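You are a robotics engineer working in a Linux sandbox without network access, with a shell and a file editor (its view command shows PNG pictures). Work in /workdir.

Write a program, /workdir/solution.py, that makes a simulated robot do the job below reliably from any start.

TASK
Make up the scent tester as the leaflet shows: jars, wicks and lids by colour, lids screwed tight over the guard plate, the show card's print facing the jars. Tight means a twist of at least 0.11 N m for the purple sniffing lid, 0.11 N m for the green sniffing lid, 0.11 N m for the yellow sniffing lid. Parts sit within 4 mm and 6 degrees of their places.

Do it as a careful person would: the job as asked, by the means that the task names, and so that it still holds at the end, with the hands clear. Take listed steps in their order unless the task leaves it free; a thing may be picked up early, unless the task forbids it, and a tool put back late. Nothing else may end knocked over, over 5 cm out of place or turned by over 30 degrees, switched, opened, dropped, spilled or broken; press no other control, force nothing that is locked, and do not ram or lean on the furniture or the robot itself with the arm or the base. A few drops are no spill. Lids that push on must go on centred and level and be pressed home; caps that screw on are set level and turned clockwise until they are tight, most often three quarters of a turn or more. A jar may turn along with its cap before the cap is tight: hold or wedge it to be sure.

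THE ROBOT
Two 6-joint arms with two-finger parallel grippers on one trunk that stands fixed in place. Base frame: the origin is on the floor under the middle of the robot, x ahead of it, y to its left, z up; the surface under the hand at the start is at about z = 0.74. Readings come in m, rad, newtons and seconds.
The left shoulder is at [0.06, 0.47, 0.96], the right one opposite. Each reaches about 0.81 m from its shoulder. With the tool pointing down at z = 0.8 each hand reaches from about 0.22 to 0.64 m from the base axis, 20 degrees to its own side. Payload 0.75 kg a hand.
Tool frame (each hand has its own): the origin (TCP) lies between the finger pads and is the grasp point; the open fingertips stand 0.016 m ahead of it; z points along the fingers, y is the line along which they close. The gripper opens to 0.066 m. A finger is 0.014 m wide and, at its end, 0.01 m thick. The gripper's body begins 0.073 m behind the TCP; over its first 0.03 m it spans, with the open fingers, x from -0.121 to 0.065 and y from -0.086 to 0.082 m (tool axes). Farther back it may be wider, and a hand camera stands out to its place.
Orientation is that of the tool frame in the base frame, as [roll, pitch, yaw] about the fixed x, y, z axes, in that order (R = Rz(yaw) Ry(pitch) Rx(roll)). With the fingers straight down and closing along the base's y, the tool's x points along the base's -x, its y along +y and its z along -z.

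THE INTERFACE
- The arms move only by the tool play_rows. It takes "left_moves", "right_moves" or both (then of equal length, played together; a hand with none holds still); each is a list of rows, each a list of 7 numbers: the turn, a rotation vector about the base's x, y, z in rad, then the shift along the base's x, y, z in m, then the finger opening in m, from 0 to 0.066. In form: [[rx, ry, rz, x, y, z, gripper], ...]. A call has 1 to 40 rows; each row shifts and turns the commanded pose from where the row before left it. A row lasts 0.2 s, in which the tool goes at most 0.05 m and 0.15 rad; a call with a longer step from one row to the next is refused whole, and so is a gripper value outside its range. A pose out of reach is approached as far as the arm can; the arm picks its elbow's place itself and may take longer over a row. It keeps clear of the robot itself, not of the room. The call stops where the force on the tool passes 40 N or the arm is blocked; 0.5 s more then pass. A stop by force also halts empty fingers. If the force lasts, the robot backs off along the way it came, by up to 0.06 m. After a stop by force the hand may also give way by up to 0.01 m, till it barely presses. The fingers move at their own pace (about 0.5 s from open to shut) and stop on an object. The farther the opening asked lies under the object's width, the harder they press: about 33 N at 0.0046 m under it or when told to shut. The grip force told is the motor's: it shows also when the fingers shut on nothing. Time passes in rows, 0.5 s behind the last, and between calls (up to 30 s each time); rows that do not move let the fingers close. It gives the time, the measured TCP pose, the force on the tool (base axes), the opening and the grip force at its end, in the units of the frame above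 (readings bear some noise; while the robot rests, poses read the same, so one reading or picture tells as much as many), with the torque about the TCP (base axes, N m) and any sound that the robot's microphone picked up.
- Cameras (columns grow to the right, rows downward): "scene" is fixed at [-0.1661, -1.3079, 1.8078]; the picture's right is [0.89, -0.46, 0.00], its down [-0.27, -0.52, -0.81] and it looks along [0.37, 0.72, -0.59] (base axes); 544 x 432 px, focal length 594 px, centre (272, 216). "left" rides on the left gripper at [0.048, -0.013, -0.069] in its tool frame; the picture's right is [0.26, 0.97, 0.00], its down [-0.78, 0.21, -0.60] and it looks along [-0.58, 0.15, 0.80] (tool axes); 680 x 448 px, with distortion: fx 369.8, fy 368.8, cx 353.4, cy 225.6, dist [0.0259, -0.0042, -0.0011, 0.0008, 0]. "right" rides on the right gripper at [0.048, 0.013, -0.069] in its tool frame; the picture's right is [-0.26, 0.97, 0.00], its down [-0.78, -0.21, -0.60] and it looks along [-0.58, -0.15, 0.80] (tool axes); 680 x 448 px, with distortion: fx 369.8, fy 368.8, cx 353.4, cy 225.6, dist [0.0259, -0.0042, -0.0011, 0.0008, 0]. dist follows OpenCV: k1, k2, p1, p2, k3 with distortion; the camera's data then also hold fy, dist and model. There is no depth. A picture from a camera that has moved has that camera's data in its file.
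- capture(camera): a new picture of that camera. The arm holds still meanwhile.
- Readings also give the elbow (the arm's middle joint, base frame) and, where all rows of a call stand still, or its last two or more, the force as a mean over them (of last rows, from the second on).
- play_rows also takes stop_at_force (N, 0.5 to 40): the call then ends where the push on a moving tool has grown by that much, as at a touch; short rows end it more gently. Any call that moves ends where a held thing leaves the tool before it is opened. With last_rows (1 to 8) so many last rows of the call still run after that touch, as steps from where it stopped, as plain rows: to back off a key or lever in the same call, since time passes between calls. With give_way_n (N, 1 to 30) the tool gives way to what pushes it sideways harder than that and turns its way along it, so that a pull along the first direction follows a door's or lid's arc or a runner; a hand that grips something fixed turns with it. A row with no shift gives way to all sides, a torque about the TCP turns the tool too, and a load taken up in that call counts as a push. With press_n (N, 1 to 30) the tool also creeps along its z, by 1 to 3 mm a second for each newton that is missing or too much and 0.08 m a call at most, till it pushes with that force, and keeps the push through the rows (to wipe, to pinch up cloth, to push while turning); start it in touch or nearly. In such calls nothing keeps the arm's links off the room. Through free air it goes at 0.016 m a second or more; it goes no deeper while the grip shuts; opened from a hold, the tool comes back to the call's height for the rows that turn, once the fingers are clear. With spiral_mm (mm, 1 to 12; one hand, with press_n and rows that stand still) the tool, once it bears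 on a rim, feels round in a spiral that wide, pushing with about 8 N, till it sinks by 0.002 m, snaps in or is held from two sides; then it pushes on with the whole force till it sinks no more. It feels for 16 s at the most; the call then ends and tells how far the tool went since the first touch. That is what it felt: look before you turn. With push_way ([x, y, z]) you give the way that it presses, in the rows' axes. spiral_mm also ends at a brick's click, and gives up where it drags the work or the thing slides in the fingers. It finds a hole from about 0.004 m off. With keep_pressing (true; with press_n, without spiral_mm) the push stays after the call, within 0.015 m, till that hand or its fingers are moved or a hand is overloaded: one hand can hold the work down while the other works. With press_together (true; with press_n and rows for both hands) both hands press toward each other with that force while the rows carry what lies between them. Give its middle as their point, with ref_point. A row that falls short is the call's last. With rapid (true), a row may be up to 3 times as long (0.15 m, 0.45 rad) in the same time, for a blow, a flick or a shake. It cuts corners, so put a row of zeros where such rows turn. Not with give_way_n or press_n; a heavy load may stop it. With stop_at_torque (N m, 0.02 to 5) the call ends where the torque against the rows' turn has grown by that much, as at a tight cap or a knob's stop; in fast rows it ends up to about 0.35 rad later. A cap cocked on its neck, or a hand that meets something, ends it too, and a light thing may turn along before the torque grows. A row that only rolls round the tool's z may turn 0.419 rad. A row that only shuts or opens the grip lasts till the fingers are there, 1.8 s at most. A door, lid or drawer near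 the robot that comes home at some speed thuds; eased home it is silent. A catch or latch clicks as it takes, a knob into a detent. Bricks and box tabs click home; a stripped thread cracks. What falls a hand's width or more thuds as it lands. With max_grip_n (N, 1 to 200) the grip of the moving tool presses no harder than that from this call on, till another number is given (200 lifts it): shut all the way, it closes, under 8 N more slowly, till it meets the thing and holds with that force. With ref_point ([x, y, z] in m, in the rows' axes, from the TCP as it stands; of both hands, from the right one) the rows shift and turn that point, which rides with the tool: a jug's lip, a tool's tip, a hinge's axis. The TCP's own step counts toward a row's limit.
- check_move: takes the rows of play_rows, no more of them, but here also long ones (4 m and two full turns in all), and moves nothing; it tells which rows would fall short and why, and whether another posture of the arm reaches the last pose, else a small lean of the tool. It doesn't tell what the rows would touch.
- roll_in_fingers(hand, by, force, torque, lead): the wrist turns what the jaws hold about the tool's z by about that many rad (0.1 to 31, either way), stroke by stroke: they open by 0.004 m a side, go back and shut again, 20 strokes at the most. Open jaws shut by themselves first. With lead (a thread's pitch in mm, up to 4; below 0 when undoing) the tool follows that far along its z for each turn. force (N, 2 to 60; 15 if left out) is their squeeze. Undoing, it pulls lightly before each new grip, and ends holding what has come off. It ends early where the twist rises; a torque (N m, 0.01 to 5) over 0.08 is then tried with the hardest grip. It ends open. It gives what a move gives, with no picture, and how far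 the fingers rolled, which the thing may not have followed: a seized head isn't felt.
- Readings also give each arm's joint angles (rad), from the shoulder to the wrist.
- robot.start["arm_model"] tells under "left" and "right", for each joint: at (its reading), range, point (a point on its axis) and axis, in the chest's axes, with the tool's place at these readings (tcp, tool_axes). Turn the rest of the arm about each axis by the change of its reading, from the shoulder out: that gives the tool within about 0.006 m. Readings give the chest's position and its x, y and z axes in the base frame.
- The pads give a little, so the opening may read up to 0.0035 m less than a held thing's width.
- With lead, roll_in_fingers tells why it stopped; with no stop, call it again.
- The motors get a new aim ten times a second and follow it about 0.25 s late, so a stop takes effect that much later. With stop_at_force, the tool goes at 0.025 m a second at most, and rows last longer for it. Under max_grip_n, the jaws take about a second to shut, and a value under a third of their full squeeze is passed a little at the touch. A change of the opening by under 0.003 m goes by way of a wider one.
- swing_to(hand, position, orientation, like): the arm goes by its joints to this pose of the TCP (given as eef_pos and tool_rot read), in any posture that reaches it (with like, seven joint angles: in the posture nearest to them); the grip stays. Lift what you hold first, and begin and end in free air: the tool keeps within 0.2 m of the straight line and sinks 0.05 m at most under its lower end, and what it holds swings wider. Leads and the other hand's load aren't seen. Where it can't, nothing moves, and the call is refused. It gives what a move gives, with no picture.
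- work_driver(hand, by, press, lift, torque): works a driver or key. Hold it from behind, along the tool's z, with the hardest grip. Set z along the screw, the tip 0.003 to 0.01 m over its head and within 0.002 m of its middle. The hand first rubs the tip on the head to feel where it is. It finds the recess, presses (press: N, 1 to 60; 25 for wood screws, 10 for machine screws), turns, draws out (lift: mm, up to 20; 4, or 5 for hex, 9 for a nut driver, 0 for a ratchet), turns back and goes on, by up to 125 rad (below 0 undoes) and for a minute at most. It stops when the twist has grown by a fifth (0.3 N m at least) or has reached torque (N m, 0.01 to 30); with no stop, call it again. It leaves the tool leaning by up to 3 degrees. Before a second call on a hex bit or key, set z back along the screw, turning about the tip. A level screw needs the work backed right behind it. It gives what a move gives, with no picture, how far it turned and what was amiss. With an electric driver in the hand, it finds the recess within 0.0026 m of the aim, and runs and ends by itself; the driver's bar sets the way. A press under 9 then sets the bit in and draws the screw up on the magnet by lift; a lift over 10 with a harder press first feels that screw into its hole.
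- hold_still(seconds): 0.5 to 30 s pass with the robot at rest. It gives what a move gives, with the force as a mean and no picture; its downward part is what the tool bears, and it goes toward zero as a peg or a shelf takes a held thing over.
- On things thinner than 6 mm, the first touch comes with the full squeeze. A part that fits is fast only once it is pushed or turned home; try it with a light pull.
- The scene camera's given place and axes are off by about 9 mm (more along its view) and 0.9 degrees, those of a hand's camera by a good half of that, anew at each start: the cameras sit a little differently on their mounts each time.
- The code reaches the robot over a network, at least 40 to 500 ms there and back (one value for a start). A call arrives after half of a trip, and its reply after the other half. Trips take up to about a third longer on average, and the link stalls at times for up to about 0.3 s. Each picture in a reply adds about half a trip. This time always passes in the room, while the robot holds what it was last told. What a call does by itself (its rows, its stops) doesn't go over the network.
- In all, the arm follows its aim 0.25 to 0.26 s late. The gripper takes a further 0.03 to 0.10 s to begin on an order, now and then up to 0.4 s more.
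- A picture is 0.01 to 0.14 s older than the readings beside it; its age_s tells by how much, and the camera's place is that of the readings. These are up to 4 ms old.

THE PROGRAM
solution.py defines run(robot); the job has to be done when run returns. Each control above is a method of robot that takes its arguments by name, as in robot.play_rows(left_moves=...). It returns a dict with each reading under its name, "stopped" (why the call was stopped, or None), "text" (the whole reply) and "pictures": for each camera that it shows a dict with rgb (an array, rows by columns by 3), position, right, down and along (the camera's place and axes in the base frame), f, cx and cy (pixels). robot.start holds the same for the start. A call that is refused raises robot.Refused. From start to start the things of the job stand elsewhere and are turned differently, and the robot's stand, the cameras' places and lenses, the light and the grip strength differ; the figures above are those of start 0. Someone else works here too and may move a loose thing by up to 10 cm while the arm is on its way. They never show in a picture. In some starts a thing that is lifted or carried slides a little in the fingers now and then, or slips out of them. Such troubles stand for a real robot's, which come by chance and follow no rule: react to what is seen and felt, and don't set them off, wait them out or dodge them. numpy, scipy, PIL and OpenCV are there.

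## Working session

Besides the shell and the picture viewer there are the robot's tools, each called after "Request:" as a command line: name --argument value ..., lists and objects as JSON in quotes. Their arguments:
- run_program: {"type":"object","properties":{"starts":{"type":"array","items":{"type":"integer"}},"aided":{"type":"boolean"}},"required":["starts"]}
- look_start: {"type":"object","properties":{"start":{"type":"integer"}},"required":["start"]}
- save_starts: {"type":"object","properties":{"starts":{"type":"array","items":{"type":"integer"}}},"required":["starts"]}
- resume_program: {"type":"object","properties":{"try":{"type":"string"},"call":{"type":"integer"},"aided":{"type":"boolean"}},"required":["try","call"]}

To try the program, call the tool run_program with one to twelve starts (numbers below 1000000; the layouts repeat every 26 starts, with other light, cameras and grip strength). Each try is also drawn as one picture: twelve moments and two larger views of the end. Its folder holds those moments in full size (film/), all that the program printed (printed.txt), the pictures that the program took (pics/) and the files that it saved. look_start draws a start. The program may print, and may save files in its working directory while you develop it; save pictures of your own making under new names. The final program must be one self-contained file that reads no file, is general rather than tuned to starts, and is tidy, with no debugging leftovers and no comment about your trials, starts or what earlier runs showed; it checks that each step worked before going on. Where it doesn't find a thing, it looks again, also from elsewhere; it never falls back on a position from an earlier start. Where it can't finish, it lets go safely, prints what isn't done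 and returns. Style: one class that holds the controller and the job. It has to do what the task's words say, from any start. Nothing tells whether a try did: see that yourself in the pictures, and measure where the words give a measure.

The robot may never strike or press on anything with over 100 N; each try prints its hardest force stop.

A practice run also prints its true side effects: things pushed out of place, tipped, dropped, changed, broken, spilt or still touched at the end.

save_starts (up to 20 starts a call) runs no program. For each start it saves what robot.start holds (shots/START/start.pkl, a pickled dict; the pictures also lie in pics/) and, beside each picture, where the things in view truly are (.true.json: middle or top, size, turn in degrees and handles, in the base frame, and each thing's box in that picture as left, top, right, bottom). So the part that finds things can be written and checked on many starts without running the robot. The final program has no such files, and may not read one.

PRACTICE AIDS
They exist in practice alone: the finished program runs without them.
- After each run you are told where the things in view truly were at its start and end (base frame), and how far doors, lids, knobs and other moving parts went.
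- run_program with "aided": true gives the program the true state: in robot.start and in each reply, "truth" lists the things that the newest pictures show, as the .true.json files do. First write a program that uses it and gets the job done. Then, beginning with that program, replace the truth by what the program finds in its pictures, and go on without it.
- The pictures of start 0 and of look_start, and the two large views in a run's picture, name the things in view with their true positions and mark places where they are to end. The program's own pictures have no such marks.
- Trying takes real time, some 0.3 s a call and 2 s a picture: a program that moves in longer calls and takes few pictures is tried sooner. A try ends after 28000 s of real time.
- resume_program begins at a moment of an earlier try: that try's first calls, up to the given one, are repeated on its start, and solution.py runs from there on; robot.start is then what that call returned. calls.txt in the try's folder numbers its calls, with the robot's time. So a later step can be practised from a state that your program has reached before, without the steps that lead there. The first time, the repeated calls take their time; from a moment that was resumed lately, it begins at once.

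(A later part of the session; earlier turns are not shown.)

View /tmp/m0.png

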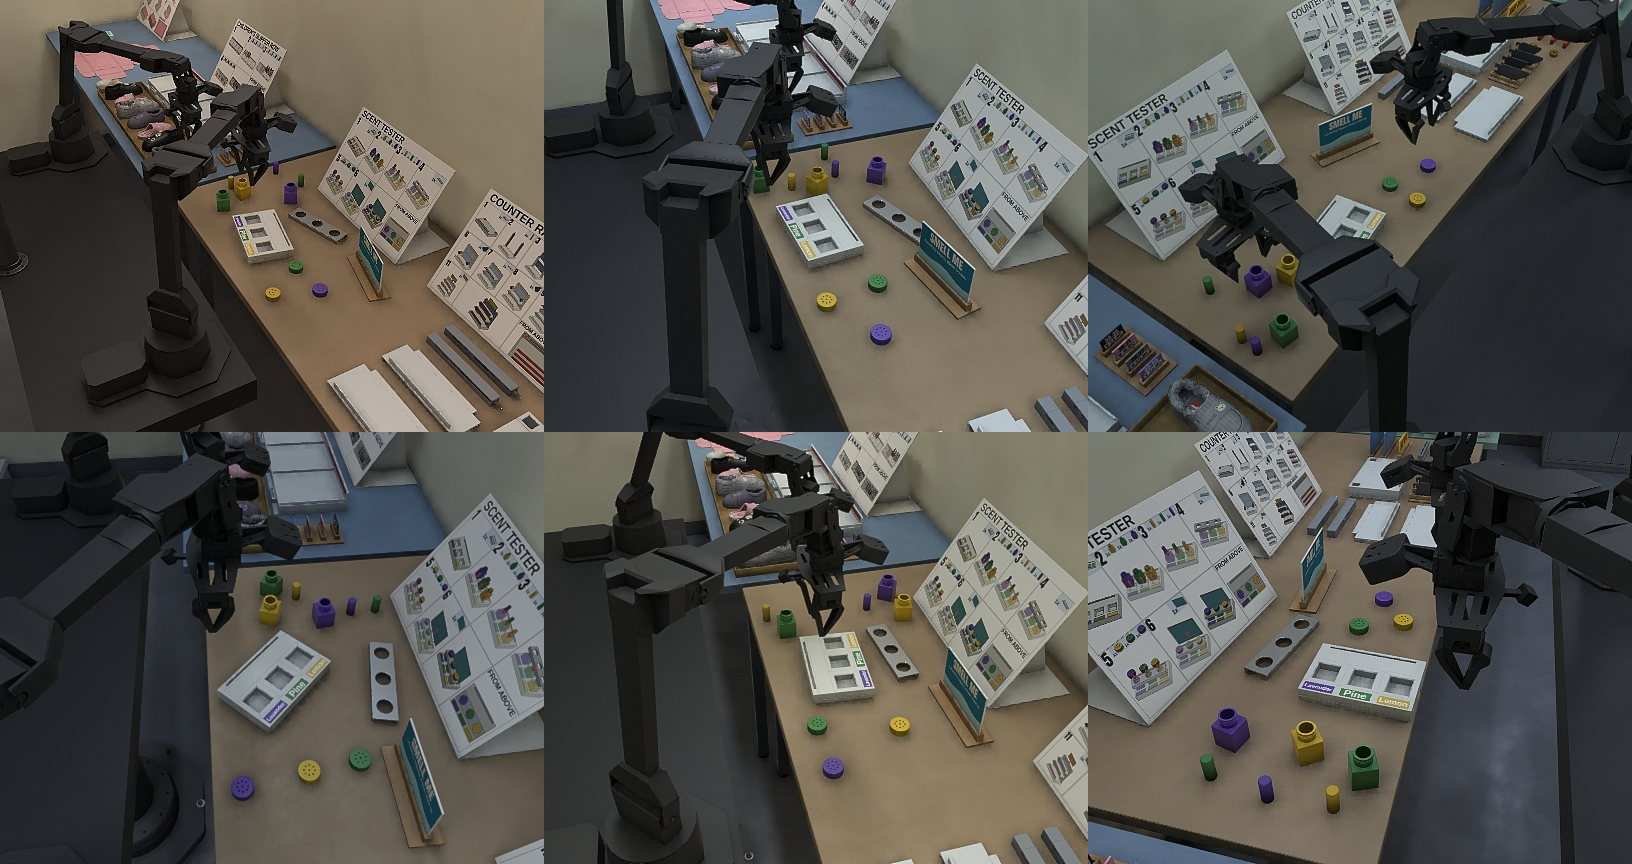

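View /tmp/m6.png

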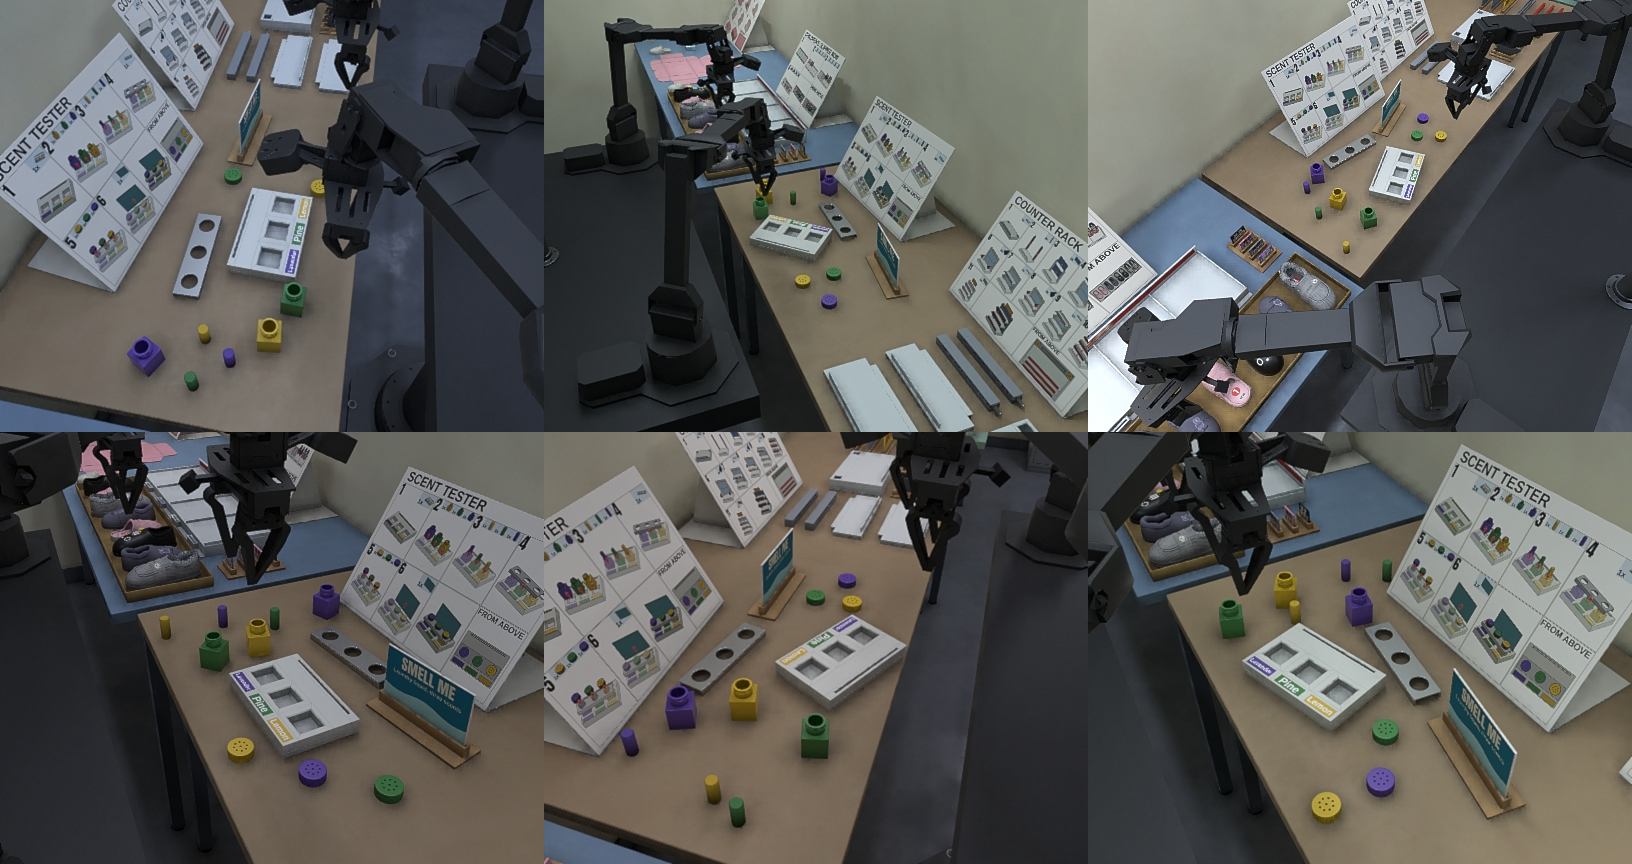

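View /tmp/m12.png

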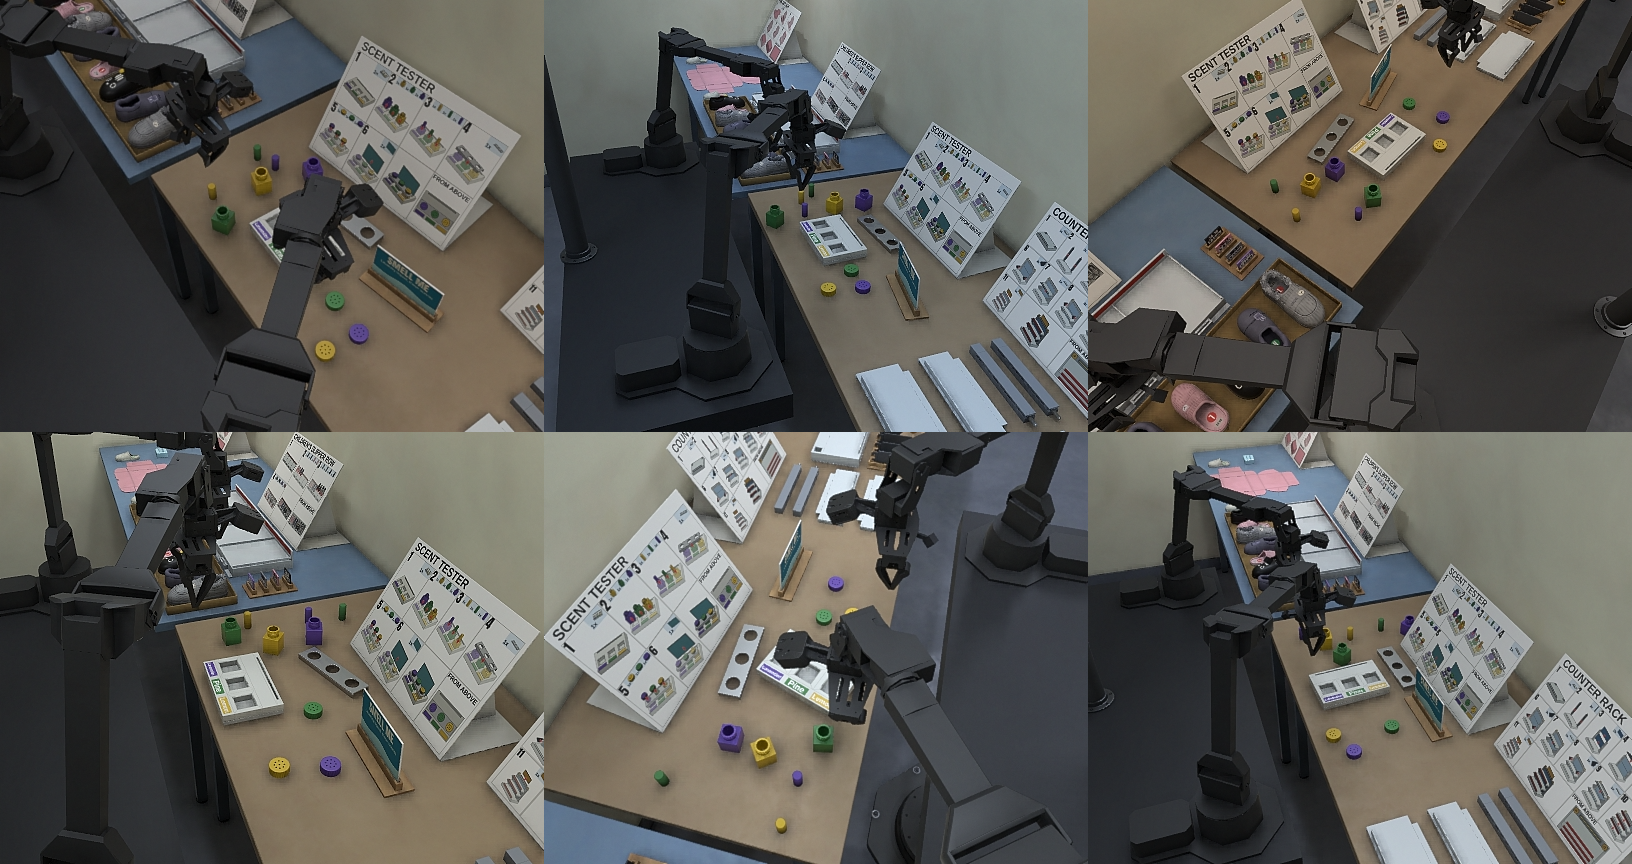

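View /tmp/m18.png

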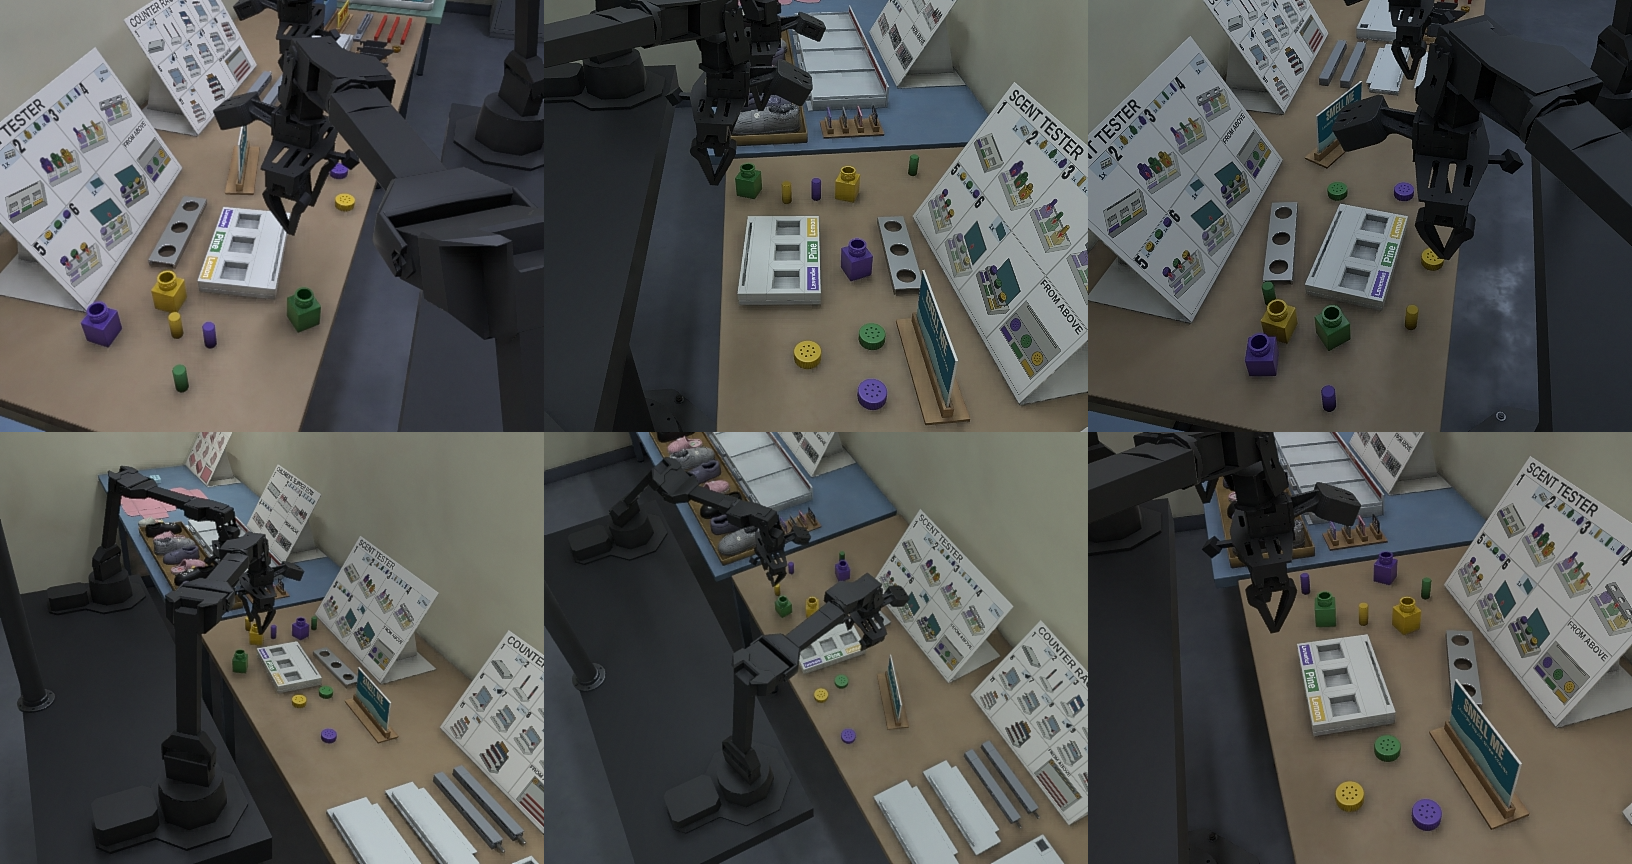

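Request:
look_start --start 3

```text
clock: 0.0
left_eef_pos: [0.3241, 0.1424, 1.0008]
left_tool_rot: [3.133, -0.005, 3.141]
left_force: [0.4, -0.5, 0.2]
left_moment: [0.05, 0.05, 0.02]
left_opening: 0.0664
left_finger_force: 0.0
left_joint angles: [0.892, 0.227, 0.0, 1.473, 0.0, 1.454, 0.89]
left_elbow: [0.1405, 0.3714, 1.2368]
right_eef_pos: [0.3317, -0.1236, 1.0454]
right_tool_rot: [-3.131, -0.007, 3.141]
right_force: [-0.4, 0.0, 0.7]
right_moment: [-0.03, -0.01, -0.03]
right_opening: 0.0661
right_finger_force: 0.0
right_joint angles: [0.906, 0.291, 0.0, 1.23, 0.0, 1.634, 0.904]
right_elbow: [0.1456, -0.358, 1.2296]
chest position: [0.0001, -0.0002, 0.9602]
chest axes: [[1.0, 0.0, 0.0], [0.0, 1.0, 0.0], [0.0, 0.0, 1.0]]
pictures: runs/003_start3/pics/000_scene.png, runs/003_start3/pics/000_right.png, runs/003_start3/pics/000_left.png
```

View /workdir/runs/003_start3/pics/000_right.png

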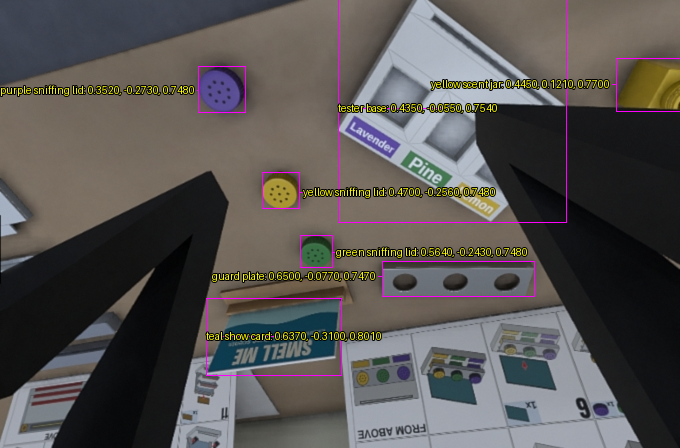

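```bash
cd /workdir; python3 - <<'E'
import json, pickle, numpy as np
np.set_printoptions(precision=3,suppress=True,linewidth=200)
import collections
R=collections.defaultdict(list)
for s in range(26):
    T={}
    for c in ['scene','left','right']:
        for t in json.load(open(f'/workdir/shots/{s}/pics/000_{c}.true.json'))['things']: T[t['name']]=t
    for n,t in T.items(): R[n].append(t['centre']+[t['yaw']]+t['size'])
    d=pickle.load(open(f'shots/{s}/start.pkl','rb'))
    print(s,d['left_eef_pos'],d['right_eef_pos'],d['left_tool_rot'],d['right_tool_rot'],d['chest position'],d['arm_model']['left']['point'][1],d['left']['f'],d['right']['f'],d['left']['cx'],d['left']['cy'],d['scene']['position'],d['scene']['f'])
for n,v in R.items():
    v=np.array(v); print(n,len(v),v.min(0),v.max(0))
E
```

```text
Traceback (most recent call last):
  File "<stdin>", line 11, in <module>
KeyError: 'left'
```

```bash
cd /workdir; python3 - <<'E'
import json, pickle, numpy as np
np.set_printoptions(precision=3,suppress=True,linewidth=200)
import collections
R=collections.defaultdict(list)
for s in range(26):
    T={}
    for c in ['scene','left','right']:
        for t in json.load(open(f'/workdir/shots/{s}/pics/000_{c}.true.json'))['things']: T[t['name']]=t
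    for n,t in T.items(): R[n].append(t['centre']+[t['yaw']]+t['size'])
    d=pickle.load(open(f'shots/{s}/start.pkl','rb')); P=d['pictures']
    print(s,d['left_eef_pos'],d['right_eef_pos'],d['left_tool_rot'][2],d['right_tool_rot'][2],d['arm_model']['left']['point'][1],P['left']['f'],P['right']['f'],P['left']['cx'],P['left']['cy'],P['scene']['position'],P['scene']['f'])
for n,v in R.items():
    v=np.array(v); print(n,len(v),v.min(0),v.max(0))
E
```

```text
0 [0.33, 0.1297, 1.0063] [0.3527, -0.226, 1.0658] -3.138 3.141 [0.06, 0.47, 0.0] 369.8 369.8 353.4 225.6 [-0.166 -1.308  1.808] 593.5
1 [0.4187, 0.3001, 1.0007] [0.2781, -0.0829, 1.0476] 3.141 3.142 [0.06, 0.47, 0.0] 369.8 369.8 353.4 225.6 [ 0.075 -0.87   1.604] 593.5
2 [0.4196, 0.3413, 0.9917] [0.343, -0.0877, 1.0303] 3.14 -3.14 [0.06, 0.47, 0.0] 369.8 369.8 353.4 225.6 [-0.076  0.754  1.754] 593.5
3 [0.3241, 0.1424, 1.0008] [0.3317, -0.1236, 1.0454] 3.141 3.141 [0.06, 0.47, 0.0] 369.8 369.8 353.4 225.6 [ 0.355 -0.619  1.546] 484.0
4 [0.4003, 0.1206, 0.9589] [0.365, -0.2039, 1.0183] 3.14 -3.138 [0.06, 0.47, 0.0] 369.8 369.8 353.4 225.6 [ 0.151 -0.983  1.598] 593.5
5 [0.3324, 0.1206, 1.0111] [0.3777, -0.179, 0.9864] -3.142 3.142 [0.06, 0.47, 0.0] 369.8 369.8 353.4 225.6 [0.325 0.586 1.393] 539.3
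6 [0.34, 0.0994, 1.0285] [0.36, -0.2129, 1.0562] -3.141 -3.14 [0.06, 0.47, 0.0] 369.8 369.8 353.4 225.6 [0.362 0.479 1.52 ] 474.2
7 [0.3137, 0.165, 1.0897] [0.3329, -0.1197, 0.9988] 3.14 -3.14 [0.06, 0.47, 0.0] 369.8 369.8 353.4 225.6 [ 0.006 -1.344  1.718] 593.5
8 [0.333, 0.7109, 1.0537] [0.3325, -0.1214, 1.0507] 3.142 -3.14 [0.06, 0.47, 0.0] 369.8 369.8 353.4 225.6 [0.069 0.682 1.702] 396.5
9 [0.278, 0.0835, 1.0624] [0.3498, -0.2302, 1.0795] -3.14 -3.141 [0.06, 0.47, 0.0] 369.8 369.8 353.4 225.6 [ 0.145 -0.764  1.339] 582.6
10 [0.2753, 0.0928, 1.0758] [0.3319, -0.1234, 1.0458] -3.141 -3.142 [0.06, 0.47, 0.0] 369.8 369.8 353.4 225.6 [0.23  0.641 1.364] 526.4
11 [0.3281, 0.1338, 1.0352] [0.3225, -0.1467, 1.0614] 3.142 -3.14 [0.06, 0.47, 0.0] 369.8 369.8 353.4 225.6 [ 0.159 -0.697  1.444] 593.5
12 [0.3345, 0.1162, 1.0218] [0.3703, -0.1945, 1.0147] 3.142 -3.138 [0.06, 0.47, 0.0] 369.8 369.8 353.4 225.6 [ 0.032 -0.584  1.841] 593.5
13 [0.3288, 0.1322, 1.0127] [0.3276, -0.1352, 1.0328] 3.141 -3.141 [0.06, 0.47, 0.0] 369.8 369.8 353.4 225.6 [-0.032 -1.349  1.698] 593.5
14 [0.3706, 0.6591, 1.0316] [0.4027, -0.3235, 1.0029] -3.14 -3.14 [0.06, 0.47, 0.0] 369.8 369.8 353.4 225.6 [0.048 0.589 1.751] 446.2
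15 [0.4108, 0.3262, 1.0269] [0.2823, -0.0682, 1.0875] 3.14 -3.141 [0.06, 0.47, 0.0] 369.8 369.8 353.4 225.6 [ 0.138 -0.949  1.568] 593.5
16 [0.3412, 0.0938, 0.9826] [0.324, -0.143, 1.0462] 3.141 -3.14 [0.06, 0.47, 0.0] 369.8 369.8 353.4 225.6 [0.305 0.443 1.632] 464.1
17 [0.3345, 0.1164, 1.0244] [0.326, -0.1378, 0.9947] -3.142 -3.141 [0.06, 0.47, 0.0] 369.8 369.8 353.4 225.6 [ 0.051 -1.278  1.859] 593.5
18 [0.3487, 0.06, 0.9859] [0.4355, -0.261, 1.0127] -3.142 -3.14 [0.06, 0.47, 0.0] 369.8 369.8 353.4 225.6 [0.214 0.575 1.412] 537.1
19 [0.3872, 0.1571, 0.96] [0.3259, -0.1389, 1.0079] 3.14 -3.14 [0.06, 0.47, 0.0] 369.8 369.8 353.4 225.6 [ 0.379 -0.801  1.406] 573.4
20 [0.3343, 0.1162, 1.051] [0.4273, -0.2952, 1.0115] 3.14 -3.14 [0.06, 0.47, 0.0] 369.8 369.8 353.4 225.6 [0.339 0.525 1.45 ] 530.1
21 [0.3335, 0.1191, 0.9977] [0.3164, -0.159, 1.0358] 3.14 -3.14 [0.06, 0.47, 0.0] 369.8 369.8 353.4 225.6 [-0.112 -1.294  1.77 ] 593.5
22 [0.353, 0.0115, 0.9571] [0.4416, -0.324, 1.0222] 3.14 -3.14 [0.06, 0.47, 0.0] 369.8 369.8 353.4 225.6 [-0.023 -1.03   2.209] 593.5
23 [0.2712, 0.1017, 1.0652] [0.3256, -0.1383, 1.0035] 3.14 3.141 [0.06, 0.47, 0.0] 369.8 369.8 353.4 225.6 [ 0.283 -0.679  1.383] 534.7
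24 [0.3381, 0.1041, 0.9796] [0.4521, -0.2856, 1.0038] -3.141 -3.14 [0.06, 0.47, 0.0] 369.8 369.8 353.4 225.6 [-0.14  -1.091  2.096] 593.5
25 [0.3474, 0.0683, 1.0066] [0.3606, -0.2112, 0.9972] 3.14 -3.142 [0.06, 0.47, 0.0] 369.8 369.8 353.4 225.6 [0.253 0.375 1.623] 521.0
tester base 26 [   0.389   -0.157    0.754 -103.       0.198    0.13     0.028] [  0.501   0.073   0.754 178.      0.198   0.13    0.028]
purple scent jar 26 [   0.517   -0.086    0.77  -172.       0.04     0.04     0.061] [  0.722   0.263   0.77  178.      0.04    0.04    0.061]
purple scent wick 26 [   0.387    0.057    0.762 -168.       0.019    0.019    0.044] [  0.659   0.359   0.762 134.      0.019   0.019   0.044]
green scent jar 26 [   0.337    0.018    0.77  -178.       0.04     0.04     0.061] [  0.478   0.303   0.77  178.      0.04    0.04    0.061]
green scent wick 26 [   0.444    0.043    0.762 -168.       0.019    0.019    0.044] [  0.723   0.345   0.762 178.      0.019   0.019   0.044]
yellow scent jar 26 [   0.429   -0.009    0.77  -177.       0.04     0.04     0.061] [  0.666   0.219   0.77  179.      0.04    0.04    0.061]
yellow scent wick 26 [   0.331    0.041    0.762 -166.       0.019    0.019    0.044] [  0.543   0.356   0.762 166.      0.019   0.019   0.044]
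guard plate 26 [   0.59    -0.161    0.747 -102.       0.19     0.049    0.014] [  0.679   0.071   0.747 108.      0.19    0.049   0.014]
teal show card 26 [   0.53    -0.401    0.801 -112.       0.16     0.003    0.11 ] [  0.687  -0.172   0.801 -75.      0.16    0.003   0.11 ]
purple sniffing lid 26 [   0.352   -0.439    0.748 -180.       0.039    0.039    0.016] [  0.539  -0.206   0.748 177.      0.039   0.039   0.016]
green sniffing lid 26 [   0.367   -0.342    0.748 -175.       0.039    0.039    0.016] [  0.587  -0.045   0.748 134.      0.039   0.039   0.016]
yellow sniffing lid 26 [   0.345   -0.36     0.748 -168.       0.039    0.039    0.016] [  0.525  -0.097   0.748 170.      0.039   0.039   0.016]
small left-foot grey bear slipper 23 [  0.387   0.361   0.773 -88.      0.07    0.172   0.058] [  0.487   0.511   0.773 -88.      0.07    0.172   0.058]
purple size ticket 11 [  0.541   0.355   0.767 -90.      0.05    0.003   0.042] [  0.541   0.505   0.767 -90.      0.05    0.003   0.042]
grey size ticket 8 [  0.577   0.355   0.767 -90.      0.05    0.003   0.042] [  0.577   0.505   0.767 -90.      0.05    0.003   0.042]
small right-foot purple rabbit slipper 5 [ 0.387  0.458  0.768 85.     0.064  0.15   0.047] [ 0.488  0.508  0.768 85.     0.064  0.15   0.047]
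ticket holder 2 [  0.595   0.455   0.75  -90.      0.08    0.144   0.02 ] [  0.595   0.505   0.75  -90.      0.08    0.144   0.02 ]
pink size ticket 4 [  0.613   0.405   0.767 -90.      0.05    0.003   0.042] [  0.613   0.505   0.767 -90.      0.05    0.003   0.042]
card holder 18 [   0.531   -0.401    0.752 -112.       0.18     0.06     0.024] [  0.688  -0.225   0.752 -75.      0.18    0.06    0.024]
long carton tray 2 [  0.387   0.7     0.753 -90.      0.8     0.195   0.026] [  0.437   0.75    0.753 -90.      0.8     0.195   0.026]
tester leaflet 3 [  0.776  -0.205   0.873 -88.      0.42    0.193   0.265] [  0.793  -0.075   0.873 -84.      0.42    0.193   0.265]
```

```bash
mkdir -p /workdir/dev; cd /workdir; cat > dev/lay.py <<'E'
import json, numpy as np
def layout(s):
    T={}
    for c in ['scene','left','right']:
        for t in json.load(open(f'/workdir/shots/{s}/pics/000_{c}.true.json'))['things']: T[t['name']]=t
    return T
E
cd dev; python3 - <<'E'
from lay import *
S={'L':np.array([.06,.47]),'R':np.array([.06,-.47])}
def d(p): return '%3d/%3d'%tuple(1000*np.linalg.norm(np.array(p[:2])-S[k]) for k in 'LR')
print('    yaw  pockets(p,g,y) | jars | wicks | plate | lids | slot card')
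for s in range(26):
    T=layout(s); b=T['tester base']; a=np.radians(b['yaw']); ex=np.array([np.cos(a),np.sin(a)]); ey=np.array([-ex[1],ex[0]]); c=np.array(b['centre'][:2])
    cols=['purple','green','yellow']
    print('%2d %4d'%(s,b['yaw']),*[d(c+ex*k*.06-ey*.01) for k in (-1,0,1)],'|',*[d(T[k+' scent jar']['centre']) for k in cols],'|',*[d(T[k+' scent wick']['centre']) for k in cols],'|',d(T['guard plate']['centre']),'|',*[d(T[k+' sniffing lid']['centre']) for k in cols],'|',d(c+ey*.052),d(T['teal show card']['centre']))
E
```

```text
    yaw  pockets(p,g,y) | jars | wicks | plate | lids | slot card
 0 -103 641/585 680/534 723/484 | 709/754 515/670 556/741 | 655/898 736/847 510/783 | 816/661 | 935/433 834/464 849/339 | 727/569 1016/572
 1  -87 489/684 536/634 584/587 | 622/888 342/792 481/802 | 518/871 491/943 418/796 | 695/748 | 813/427 732/538 684/442 | 575/673 839/617
 2  -83 535/678 583/634 634/593 | 510/846 377/843 509/776 | 375/903 559/943 415/917 | 724/796 | 841/399 761/495 711/437 | 621/679 904/619
 3   44 666/498 655/558 649/618 | 620/759 477/782 519/705 | 666/817 715/860 536/792 | 804/708 | 798/352 873/552 833/462 | 593/565 970/598
 4   85 688/542 643/588 601/637 | 650/910 465/672 699/845 | 607/835 495/838 393/714 | 713/703 | 836/348 733/411 847/519 | 602/553 918/646
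 5  178 747/632 706/587 669/545 | 723/826 535/695 622/734 | 594/825 687/878 517/763 | 883/691 | 956/477 875/538 863/446 | 754/546 1050/634
 6  -92 632/605 678/561 726/519 | 620/888 529/639 496/716 | 512/789 532/858 573/793 | 723/714 | 869/408 869/582 766/416 | 718/605 974/527
 7  136 684/590 624/590 565/597 | 647/874 478/687 454/769 | 625/943 545/775 440/832 | 703/725 | 871/407 811/498 769/425 | 636/528 923/592
 8  -72 605/599 662/568 719/543 | 712/829 501/717 593/780 | 675/867 571/848 427/814 | 793/724 | 940/496 849/500 854/419 | 684/624 943/609
 9  -87 646/576 696/536 748/499 | 680/855 525/626 577/684 | 483/757 584/769 393/710 | 747/723 | 813/426 910/472 705/417 | 731/584 899/615
10   63 665/484 634/542 607/600 | 626/828 464/694 583/736 | 625/914 423/853 472/856 | 718/719 | 884/435 832/510 795/441 | 580/531 874/583
11  -71 588/592 646/561 703/535 | 675/745 462/679 532/768 | 641/859 723/879 563/711 | 770/655 | 840/420 801/501 805/347 | 666/616 934/534
12  -90 594/654 638/608 686/565 | 659/817 468/667 538/775 | 573/837 533/868 424/753 | 737/717 | 833/451 761/500 791/387 | 680/652 884/575
13  -88 579/649 626/604 674/562 | 656/839 436/663 570/784 | 492/728 481/855 456/803 | 739/717 | 821/469 755/508 765/405 | 665/648 921/531
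14   86 809/495 761/532 715/572 | 667/678 569/598 628/750 | 518/651 660/846 551/805 | 796/686 | 897/369 935/482 784/370 | 724/486 999/593
15  -91 464/682 509/629 556/578 | 611/878 408/831 519/810 | 598/955 688/1004 441/897 | 674/767 | 797/498 684/619 727/441 | 550/662 857/576
16  161 714/593 664/565 615/542 | 613/776 510/634 547/741 | 464/727 649/925 415/809 | 770/680 | 907/414 809/464 798/395 | 701/510 975/528
17    3 627/528 659/570 694/615 | 736/905 571/683 492/742 | 408/768 644/881 555/800 | 736/721 | 831/370 841/505 754/384 | 608/614 895/607
18  100 749/553 696/582 644/617 | 651/847 523/577 645/733 | 535/718 492/791 579/750 | 802/676 | 910/333 863/469 800/344 | 669/531 958/541
19   85 681/496 633/544 587/594 | 726/604 420/698 588/774 | 540/735 689/922 499/698 | 758/688 | 922/468 847/521 818/423 | 596/510 935/566
20  -93 633/606 678/561 726/518 | 598/802 568/694 627/751 | 481/774 683/740 525/594 | 785/676 | 814/416 857/542 634/469 | 719/604 1015/526
21  -94 578/676 618/627 662/580 | 614/826 500/607 483/761 | 530/793 656/882 442/829 | 753/700 | 869/429 770/573 728/500 | 664/666 918/564
22   -5 703/457 737/498 774/543 | 684/790 545/604 629/616 | 516/768 679/849 497/674 | 782/694 | 958/305 834/415 818/344 | 688/543 983/476
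23  -94 582/615 626/566 674/519 | 588/917 504/735 657/775 | 428/820 678/887 576/751 | 789/722 | 889/449 775/492 797/393 | 668/605 896/557
24  -90 664/596 712/555 761/517 | 702/732 542/638 545/745 | 619/700 590/789 402/733 | 819/640 | 1003/433 808/405 926/426 | 750/603 970/540
25  -43 626/528 684/527 743/533 | 735/782 532/671 662/756 | 569/749 571/828 412/684 | 813/649 | 845/394 880/488 804/348 | 672/589 991/579
```

```bash
cd /workdir; cat > dev/xlib.py <<'E'
import numpy as np, pickle, os, time
from scipy.spatial.transform import Rotation as Rot
np.set_printoptions(precision=4,suppress=True,linewidth=200)
SH={'left':np.array([.06,.47,.96]),'right':np.array([.06,-.47,.96])}
def toolR(az,tilt,roll=0):
    return Rot.from_euler('z',az).as_matrix()@Rot.from_euler('y',-tilt).as_matrix()@np.diag([-1.,1,-1])@Rot.from_euler('z',roll).as_matrix()
def azim(h,p): return np.arctan2(p[1]-SH[h][1],p[0]-SH[h][0])
class X:
    def __init__(s,robot):
        s.r=robot; s.last=robot.start; s.log=[]
        s.cmd={h:s.pose(h) for h in SH}; s.g={h:.066 for h in SH}
        s.truth={t['name']:t for t in s.tr(robot.start)}
    def tr(s,d):
        t=d.get('truth',[])
        return t['things'] if isinstance(t,dict) else t
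    def pose(s,h): return np.array(s.last[h+'_eef_pos']),Rot.from_euler('xyz',s.last[h+'_tool_rot']).as_matrix()
    def go(s,h,p,R=None,g=None,step=.03,hold=0,**kw):
        p0,R0=s.cmd[h]; p=np.array(p,float); R=R0 if R is None else R
        if g is not None: s.g[h]=g
        w=Rot.from_matrix(R@R0.T).as_rotvec()
        n=int(max(1,np.ceil(np.linalg.norm(p-p0)/step),np.ceil(np.linalg.norm(w)/.12)))
        rows=[[*(w/n),*((p-p0)/n),s.g[h]]]*n+[[0,0,0,0,0,0,s.g[h]]]*hold
        for i in range(0,len(rows),40):
            s.last=s.r.play_rows(**{h+'_moves':[[float(v) for v in r] for r in rows[i:i+40]]},**kw)
        s.cmd[h]=(p,R)
        s.rep(h)
    def rep(s,h):
        p,R=s.cmd[h]; q,Q=s.pose(h)
        print(h,'t',s.last['clock'],'cmd',p,'err mm',np.round(1000*(q-p),1),'deg',np.round(np.degrees(Rot.from_matrix(Q@R.T).as_rotvec()),2),'F',s.last[h+'_force'],'M',s.last[h+'_moment'],'op',s.last[h+'_opening'],s.last['stopped'],list(s.last.get('pictures',{})))
    def snap(s,c,tag=''):
        d=s.r.capture(camera=c); s.last={**s.last,**d}
        s.log.append((tag,c,d)); return d
    def save(s): pickle.dump((s.r.start,s.log),open('log.pkl','wb'))
E
cat > dev/e1.py <<'E'
def run(robot):
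    print(os.getcwd(),os.listdir('.'),os.path.exists('/workdir/dev'),[a for a in dir(robot) if not a.startswith('_')])
    x=X(robot); print(robot.start.keys()); print(robot.start['truth'])
    h='right'; D=np.radians
    def look(h,tgt,dist,az,tilt,tag,roll=0):
        R=toolR(D(az),D(tilt),D(roll)); al=R@np.array([-.58,.15 if h=='left' else -.15,.8])
        p=np.array(tgt)-al*dist
        x.go(h,p,R); d=x.snap(h,tag); return d
    x.go('left',[.33,.3,1.0])
    d=look(h,[.45,-.097,.76],.16,20,-20,'base'); print(d['text']); print(x.last.keys())
    look(h,[.45,-.097,.76],.12,45,0,'base')
    look(h,[.45,-.097,.76],.12,90,0,'base')
    look(h,[.45,-.097,.76],.14,0,10,'base')
    look(h,[.623,-.122,.75],.16,30,10,'plate')
    look(h,[.623,-.122,.75],.12,60,20,'plate')
    look(h,[.76,-.15,.87],.25,10,30,'leaf')
    look(h,[.76,-.05,.87],.2,20,35,'leaf')
    look(h,[.76,-.22,.87],.16,10,35,'leaf')
    look(h,[.625,-.375,.80],.16,0,15,'card')
    look(h,[.48,-.3,.75],.10,0,0,'lids')
    look(h,[.366,-.322,.75],.04,0,0,'lids')
    x.go(h,[.3,-.35,1.0],toolR(0,0))
    h='left'
    look(h,[.5,.12,.77],.16,-40,-10,'jars')
    look(h,[.417,.098,.78],.08,-40,0,'jars')
    look(h,[.499,.128,.78],.08,-40,0,'jars')
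    look(h,[.499,.128,.78],.14,-20,25,'jars')
    look(h,[.499,.128,.78],.12,-40,-30,'jars')
    x.save()
E
cat dev/xlib.py dev/e1.py > solution.py
```

```text
(no output)
```

Request:
run_program --starts '[0]' --aided true

```text
start 0: the program ran to its end; ended at 54 s after 36 calls; force stops 0; side effects: none; picture: runs/004_start0/film.png
truly, at the start (base frame, m): tester base middle [0.45, -0.097, 0.754], turned -103.0 degrees; purple scent jar middle [0.62, 0.035, 0.77], turned 151.0 degrees; purple scent wick middle [0.658, 0.201, 0.762], turned -153.0 degrees; green scent jar middle [0.417, 0.098, 0.77], turned 68.0 degrees; green scent wick middle [0.693, 0.093, 0.762], turned -21.0 degrees; yellow scent jar middle [0.499, 0.128, 0.77], turned 97.0 degrees; yellow scent wick middle [0.486, 0.188, 0.762], turned 163.0 degrees; guard plate middle [0.623, -0.122, 0.747], turned -72.0 degrees; teal show card middle [0.625, -0.375, 0.801], turned -106.0 degrees; purple sniffing lid middle [0.481, -0.365, 0.748], turned 87.0 degrees; green sniffing lid middle [0.472, -0.256, 0.748], turned 76.0 degrees; yellow sniffing lid middle [0.366, -0.322, 0.748], turned 116.0 degrees; small left-foot grey bear slipper middle [0.387, 0.361, 0.773], turned -88.0 degrees; purple size ticket middle [0.541, 0.355, 0.767], turned -90.0 degrees; grey size ticket middle [0.577, 0.355, 0.767], turned -90.0 degrees; small right-foot purple rabbit slipper middle [0.387, 0.458, 0.768], turned 85.0 degrees
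truly, at the end (base frame, m): tester base middle [0.45, -0.097, 0.754], turned -103.0 degrees; purple scent jar middle [0.62, 0.035, 0.77], turned 151.0 degrees; purple scent wick middle [0.658, 0.201, 0.762], turned -153.0 degrees; green scent jar middle [0.349, 0.105, 0.771], turned 67.0 degrees; green scent wick middle [0.693, 0.093, 0.762], turned -21.0 degrees; yellow scent jar middle [0.499, 0.128, 0.77], turned 97.0 degrees; yellow scent wick middle [0.486, 0.188, 0.762], turned 163.0 degrees; guard plate middle [0.623, -0.122, 0.747], turned -72.0 degrees; teal show card middle [0.625, -0.375, 0.801], turned -106.0 degrees; purple sniffing lid middle [0.481, -0.365, 0.748], turned 87.0 degrees; green sniffing lid middle [0.472, -0.256, 0.748], turned 76.0 degrees; yellow sniffing lid middle [0.366, -0.322, 0.748], turned 116.0 degrees; small left-foot grey bear slipper middle [0.387, 0.361, 0.773], turned -88.0 degrees; ticket holder middle [0.595, 0.355, 0.75], turned -90.0 degrees; small right-foot purple rabbit slipper middle [0.387, 0.458, 0.768], turned 85.0 degrees; card holder middle [0.626, -0.375, 0.752], turned -106.0 degrees
.3881 -0.1335  0.856 ] err mm [ -3.4  -3.7 -12.2] deg [-0.7   1.97 -0.23] F [8.0, 7.2, -1.4] M [-0.06, 0.15, -0.03] op 0.066 None []
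right t 10.4 cmd [ 0.432  -0.1666  0.856 ] err mm [-5.1 -1.6  0.5] deg [ 0.17  1.58 -0.07] F [-9.7, -7.3, -0.4] M [0.11, -0.06, 0.0] op 0.066 None []
right t 15.1 cmd [ 0.3506 -0.076   0.8562] err mm [-2.6 -6.  -6.1] deg [-0.49  0.32  0.24] F [-2.7, -4.6, -1.4] M [0.15, -0.02, -0.01] op 0.066 None []
right t 18.2 cmd [ 0.5126 -0.158   0.8599] err mm [-5.2 -1.5 -0.8] deg [0.46 0.63 0.24] F [-9.7, -6.9, -0.7] M [0.1, -0.21, 0.03] op 0.066 None []
right t 20.9 cmd [ 0.5583 -0.1981  0.8164] err mm [-4.5 -0.4  2.4] deg [0.62 0.86 0.29] F [-3.3, -0.8, 2.7] M [-0.08, 0.16, 0.1] op 0.066 None []
right t 24.2 cmd [ 0.5313 -0.1522  0.9707] err mm [ -3.5  -2.  -24.3] deg [-1.02  1.77  0.66] F [0.0, -0.9, -5.3] M [0.19, -0.12, 0.04] op 0.066 None []
right t 26.4 cmd [ 0.5742 -0.0857  0.9345] err mm [-2.9 -4.2 -4.8] deg [-0.35  0.9  -0.1 ] F [-10.7, -9.6, -0.7] M [-0.19, 0.17, -0.08] op 0.066 None []
right t 29.1 cmd [ 0.6087 -0.2223  0.9216] err mm [ -4.4   1.4 -21.7] deg [-0.64  2.03  0.4 ] F [12.1, 7.0, -1.3] M [-0.14, 0.2, -0.01] op 0.066 None []
right t 32.2 cmd [ 0.5022 -0.351   0.8996] err mm [ -1.8   1.5 -10.8] deg [0.31 1.02 0.4 ] F [9.4, 1.8, -2.6] M [0.11, -0.2, -0.02] op 0.066 None []
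right t 34.9 cmd [ 0.422 -0.285  0.83 ] err mm [ 1.4 -0.5  5.7] deg [ 0.78 -1.37  0.22] F [1.9, 0.6, 2.4] M [0.0, -0.19, 0.06] op 0.066 None []
right t 37.3 cmd [ 0.3428 -0.316   0.782 ] err mm [-4.  -0.5 -2.3] deg [-0.32  0.57  0.21] F [6.8, 3.2, -4.0] M [-0.1, 0.18, 0.11] op 0.066 None []
right t 40.5 cmd [ 0.3  -0.35  1.  ] err mm [-4.   2.3 -4.9] deg [-0.21  0.69  0.21] F [-0.3, 0.5, -5.1] M [0.12, -0.17, 0.0] op 0.066 None []
left t 42.9 cmd [0.4316 0.1461 0.9122] err mm [-2.5  3.6  2.8] deg [-0.75  0.66  0.61] F [-7.9, 7.2, -2.0] M [-0.1, -0.1, -0.01] op 0.0659 None []
left t 45.3 cmd [0.3737 0.1186 0.844 ] err mm [-3.1  4.7 -8.8] deg [0.67 1.75 0.21] F [6.0, -6.5, -3.0] M [0.08, 0.11, 0.0] op 0.0659 None []
left t 47.6 cmd [0.4557 0.1486 0.844 ] err mm [-5.9  0.6  2.9] deg [-0.8   0.52  0.2 ] F [-6.8, 5.2, 0.0] M [-0.11, -0.13, 0.0] op 0.0659 None []
left t 50.2 cmd [0.3782 0.1496 0.8472] err mm [-3.1  4.  -7.4] deg [0.75 1.21 0.04] F [4.2, -5.1, -3.3] M [0.11, 0.04, 0.06] op 0.0659 None []
left t 53.5 cmd [0.478  0.1221 0.8979] err mm [-19.5   4.5  -7. ] deg [-5.99 -9.03  3.94] F [-9.2, 5.4, -0.2] M [-0.09, -0.17, 0.03] op 0.0659 None []
```

```bash
cd /workdir; ls runs/004_start0 runs/004_start0/pics | head -40; cut -c1-900 runs/004_start0/printed.txt | head -36; cat runs/004_start0/calls.txt | head -5 | cut -c1-300
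```

```text
runs/004_start0:
calls.txt
film
film.png
log.pkl
pics
printed.txt
solution.py

runs/004_start0/pics:
000_left.json
000_left.png
000_right.json
000_right.png
000_scene.json
000_scene.png
003_right.json
003_right.png
006_right.json
006_right.png
008_right.json
008_right.png
011_right.json
011_right.png
014_right.json
014_right.png
016_right.json
016_right.png
019_right.json
019_right.png
021_right.json
021_right.png
023_right.json
023_right.png
026_right.json
026_right.png
028_right.json
028_right.png
031_right.json
031_right.png
/workdir/runs/004_start0 ['.link', 'solution.py', 'printed.txt', 'pics'] True ['Refused', 'start']
dict_keys(['stopped', 'text', 'clock', 'left_eef_pos', 'left_tool_rot', 'left_force', 'left_moment', 'left_opening', 'left_finger_force', 'left_joint angles', 'left_elbow', 'right_eef_pos', 'right_tool_rot', 'right_force', 'right_moment', 'right_opening', 'right_finger_force', 'right_joint angles', 'right_elbow', 'chest position', 'chest axes', 'truth', 'pictures', 'arm_model'])
[{'name': 'tester base', 'centre': [0.45, -0.097, 0.754], 'size': [0.198, 0.13, 0.028], 'yaw': -103.0, 'tilt': 0, 'foot_top_z': [0.74, 0.768]}, {'name': 'purple scent jar', 'centre': [0.62, 0.035, 0.77], 'size': [0.04, 0.04, 0.061], 'yaw': 151.0, 'tilt': 0, 'foot_top_z': [0.74, 0.801]}, {'name': 'purple scent wick', 'centre': [0.658, 0.201, 0.762], 'size': [0.019, 0.019, 0.044], 'yaw': -153.0, 'tilt': 0, 'foot_top_z': [0.74, 0.784]}, {'name': 'green scent jar', 'centre': [0.417, 0.098, 0.77], 'size': [0.04, 0.04, 0.061], 'yaw': 68.0, 'tilt': 0, 'foot_top_z': [0.74, 0.801]}, {'name': 'green scent wick', 'centre': [0.693, 0.093, 0.762], 'size': [0.019, 0.019, 0.044], 'yaw': -21.0, 'tilt': 0, 'foot_top_z': [0.74, 0.784]}, {'name': 'yellow scent jar', 'centre': [0.499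, 0.128, 0.77], 'size': [0.04, 0.04, 0.061], 'yaw': 97.0, 'tilt': 0, 'foot_top_z': [0.74, 0.801]}, {'name': 'yellow scent wick
left t 2.0 cmd [0.33 0.3  1.  ] err mm [-0.4 -1.5  0.9] deg [ 0.11  0.69 -0.12] F [5.7, -3.7, 1.7] M [0.12, 0.13, 0.02] op 0.0659 None []
right t 4.7 cmd [ 0.401  -0.0893  0.912 ] err mm [-0.2 -3.4 -0.6] deg [ 0.08  0.03 -0.75] F [-13.2, -13.3, -2.5] M [0.1, -0.22, -0.06] op 0.066 None []
taken
dict_keys(['stopped', 'text', 'clock', 'left_eef_pos', 'left_tool_rot', 'left_force', 'left_moment', 'left_opening', 'left_finger_force', 'left_joint angles', 'left_elbow', 'right_eef_pos', 'right_tool_rot', 'right_force', 'right_moment', 'right_opening', 'right_finger_force', 'right_joint angles', 'right_elbow', "right joints allow a turn about the tool's z of", 'chest position', 'chest axes', 'truth', 'pictures', 'taken'])
right t 7.4 cmd [ 0.3881 -0.1335  0.856 ] err mm [ -3.4  -3.7 -12.2] deg [-0.7   1.97 -0.23] F [8.0, 7.2, -1.4] M [-0.06, 0.15, -0.03] op 0.066 None []
right t 10.4 cmd [ 0.432  -0.1666  0.856 ] err mm [-5.1 -1.6  0.5] deg [ 0.17  1.58 -0.07] F [-9.7, -7.3, -0.4] M [0.11, -0.06, 0.0] op 0.066 None []
right t 15.1 cmd [ 0.3506 -0.076   0.8562] err mm [-2.6 -6.  -6.1] deg [-0.49  0.32  0.24] F [-2.7, -4.6, -1.4] M [0.15, -0.02, -0.01] op 0.066 None []
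right t 18.2 cmd [ 0.5126 -0.158   0.8599] err mm [-5.2 -1.5 -0.8] deg [0.46 0.63 0.24] F [-9.7, -6.9, -0.7] M [0.1, -0.21, 0.03] op 0.066 None []
right t 20.9 cmd [ 0.5583 -0.1981  0.8164] err mm [-4.5 -0.4  2.4] deg [0.62 0.86 0.29] F [-3.3, -0.8, 2.7] M [-0.08, 0.16, 0.1] op 0.066 None []
right t 24.2 cmd [ 0.5313 -0.1522  0.9707] err mm [ -3.5  -2.  -24.3] deg [-1.02  1.77  0.66] F [0.0, -0.9, -5.3] M [0.19, -0.12, 0.04] op 0.066 None []
right t 26.4 cmd [ 0.5742 -0.0857  0.9345] err mm [-2.9 -4.2 -4.8] deg [-0.35  0.9  -0.1 ] F [-10.7, -9.6, -0.7] M [-0.19, 0.17, -0.08] op 0.066 None []
right t 29.1 cmd [ 0.6087 -0.2223  0.9216] err mm [ -4.4   1.4 -21.7] deg [-0.64  2.03  0.4 ] F [12.1, 7.0, -1.3] M [-0.14, 0.2, -0.01] op 0.066 None []
right t 32.2 cmd [ 0.5022 -0.351   0.8996] err mm [ -1.8   1.5 -10.8] deg [0.31 1.02 0.4 ] F [9.4, 1.8, -2.6] M [0.11, -0.2, -0.02] op 0.066 None []
right t 34.9 cmd [ 0.422 -0.285  0.83 ] err mm [ 1.4 -0.5  5.7] deg [ 0.78 -1.37  0.22] F [1.9, 0.6, 2.4] M [0.0, -0.19, 0.06] op 0.066 None []
right t 37.3 cmd [ 0.3428 -0.316   0.782 ] err mm [-4.  -0.5 -2.3] deg [-0.32  0.57  0.21] F [6.8, 3.2, -4.0] M [-0.1, 0.18, 0.11] op 0.066 None []
right t 40.5 cmd [ 0.3  -0.35  1.  ] err mm [-4.   2.3 -4.9] deg [-0.21  0.69  0.21] F [-0.3, 0.5, -5.1] M [0.12, -0.17, 0.0] op 0.066 None []
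left t 42.9 cmd [0.4316 0.1461 0.9122] err mm [-2.5  3.6  2.8] deg [-0.75  0.66  0.61] F [-7.9, 7.2, -2.0] M [-0.1, -0.1, -0.01] op 0.0659 None []
left t 45.3 cmd [0.3737 0.1186 0.844 ] err mm [-3.1  4.7 -8.8] deg [0.67 1.75 0.21] F [6.0, -6.5, -3.0] M [0.08, 0.11, 0.0] op 0.0659 None []
left t 47.6 cmd [0.4557 0.1486 0.844 ] err mm [-5.9  0.6  2.9] deg [-0.8   0.52  0.2 ] F [-6.8, 5.2, 0.0] M [-0.11, -0.13, 0.0] op 0.0659 None []
left t 50.2 cmd [0.3782 0.1496 0.8472] err mm [-3.1  4.  -7.4] deg [0.75 1.21 0.04] F [4.2, -5.1, -3.3] M [0.11, 0.04, 0.06] op 0.0659 None []
left t 53.5 cmd [0.478  0.1221 0.8979] err mm [-19.5   4.5  -7. ] deg [-5.99 -9.03  3.94] F [-9.2, 5.4, -0.2] M [-0.09, -0.17, 0.03] op 0.0659 None []
1 2.0 s play_rows
2 4.7 s play_rows
3 5.1 s capture
4 7.4 s play_rows
5 7.8 s capture
```

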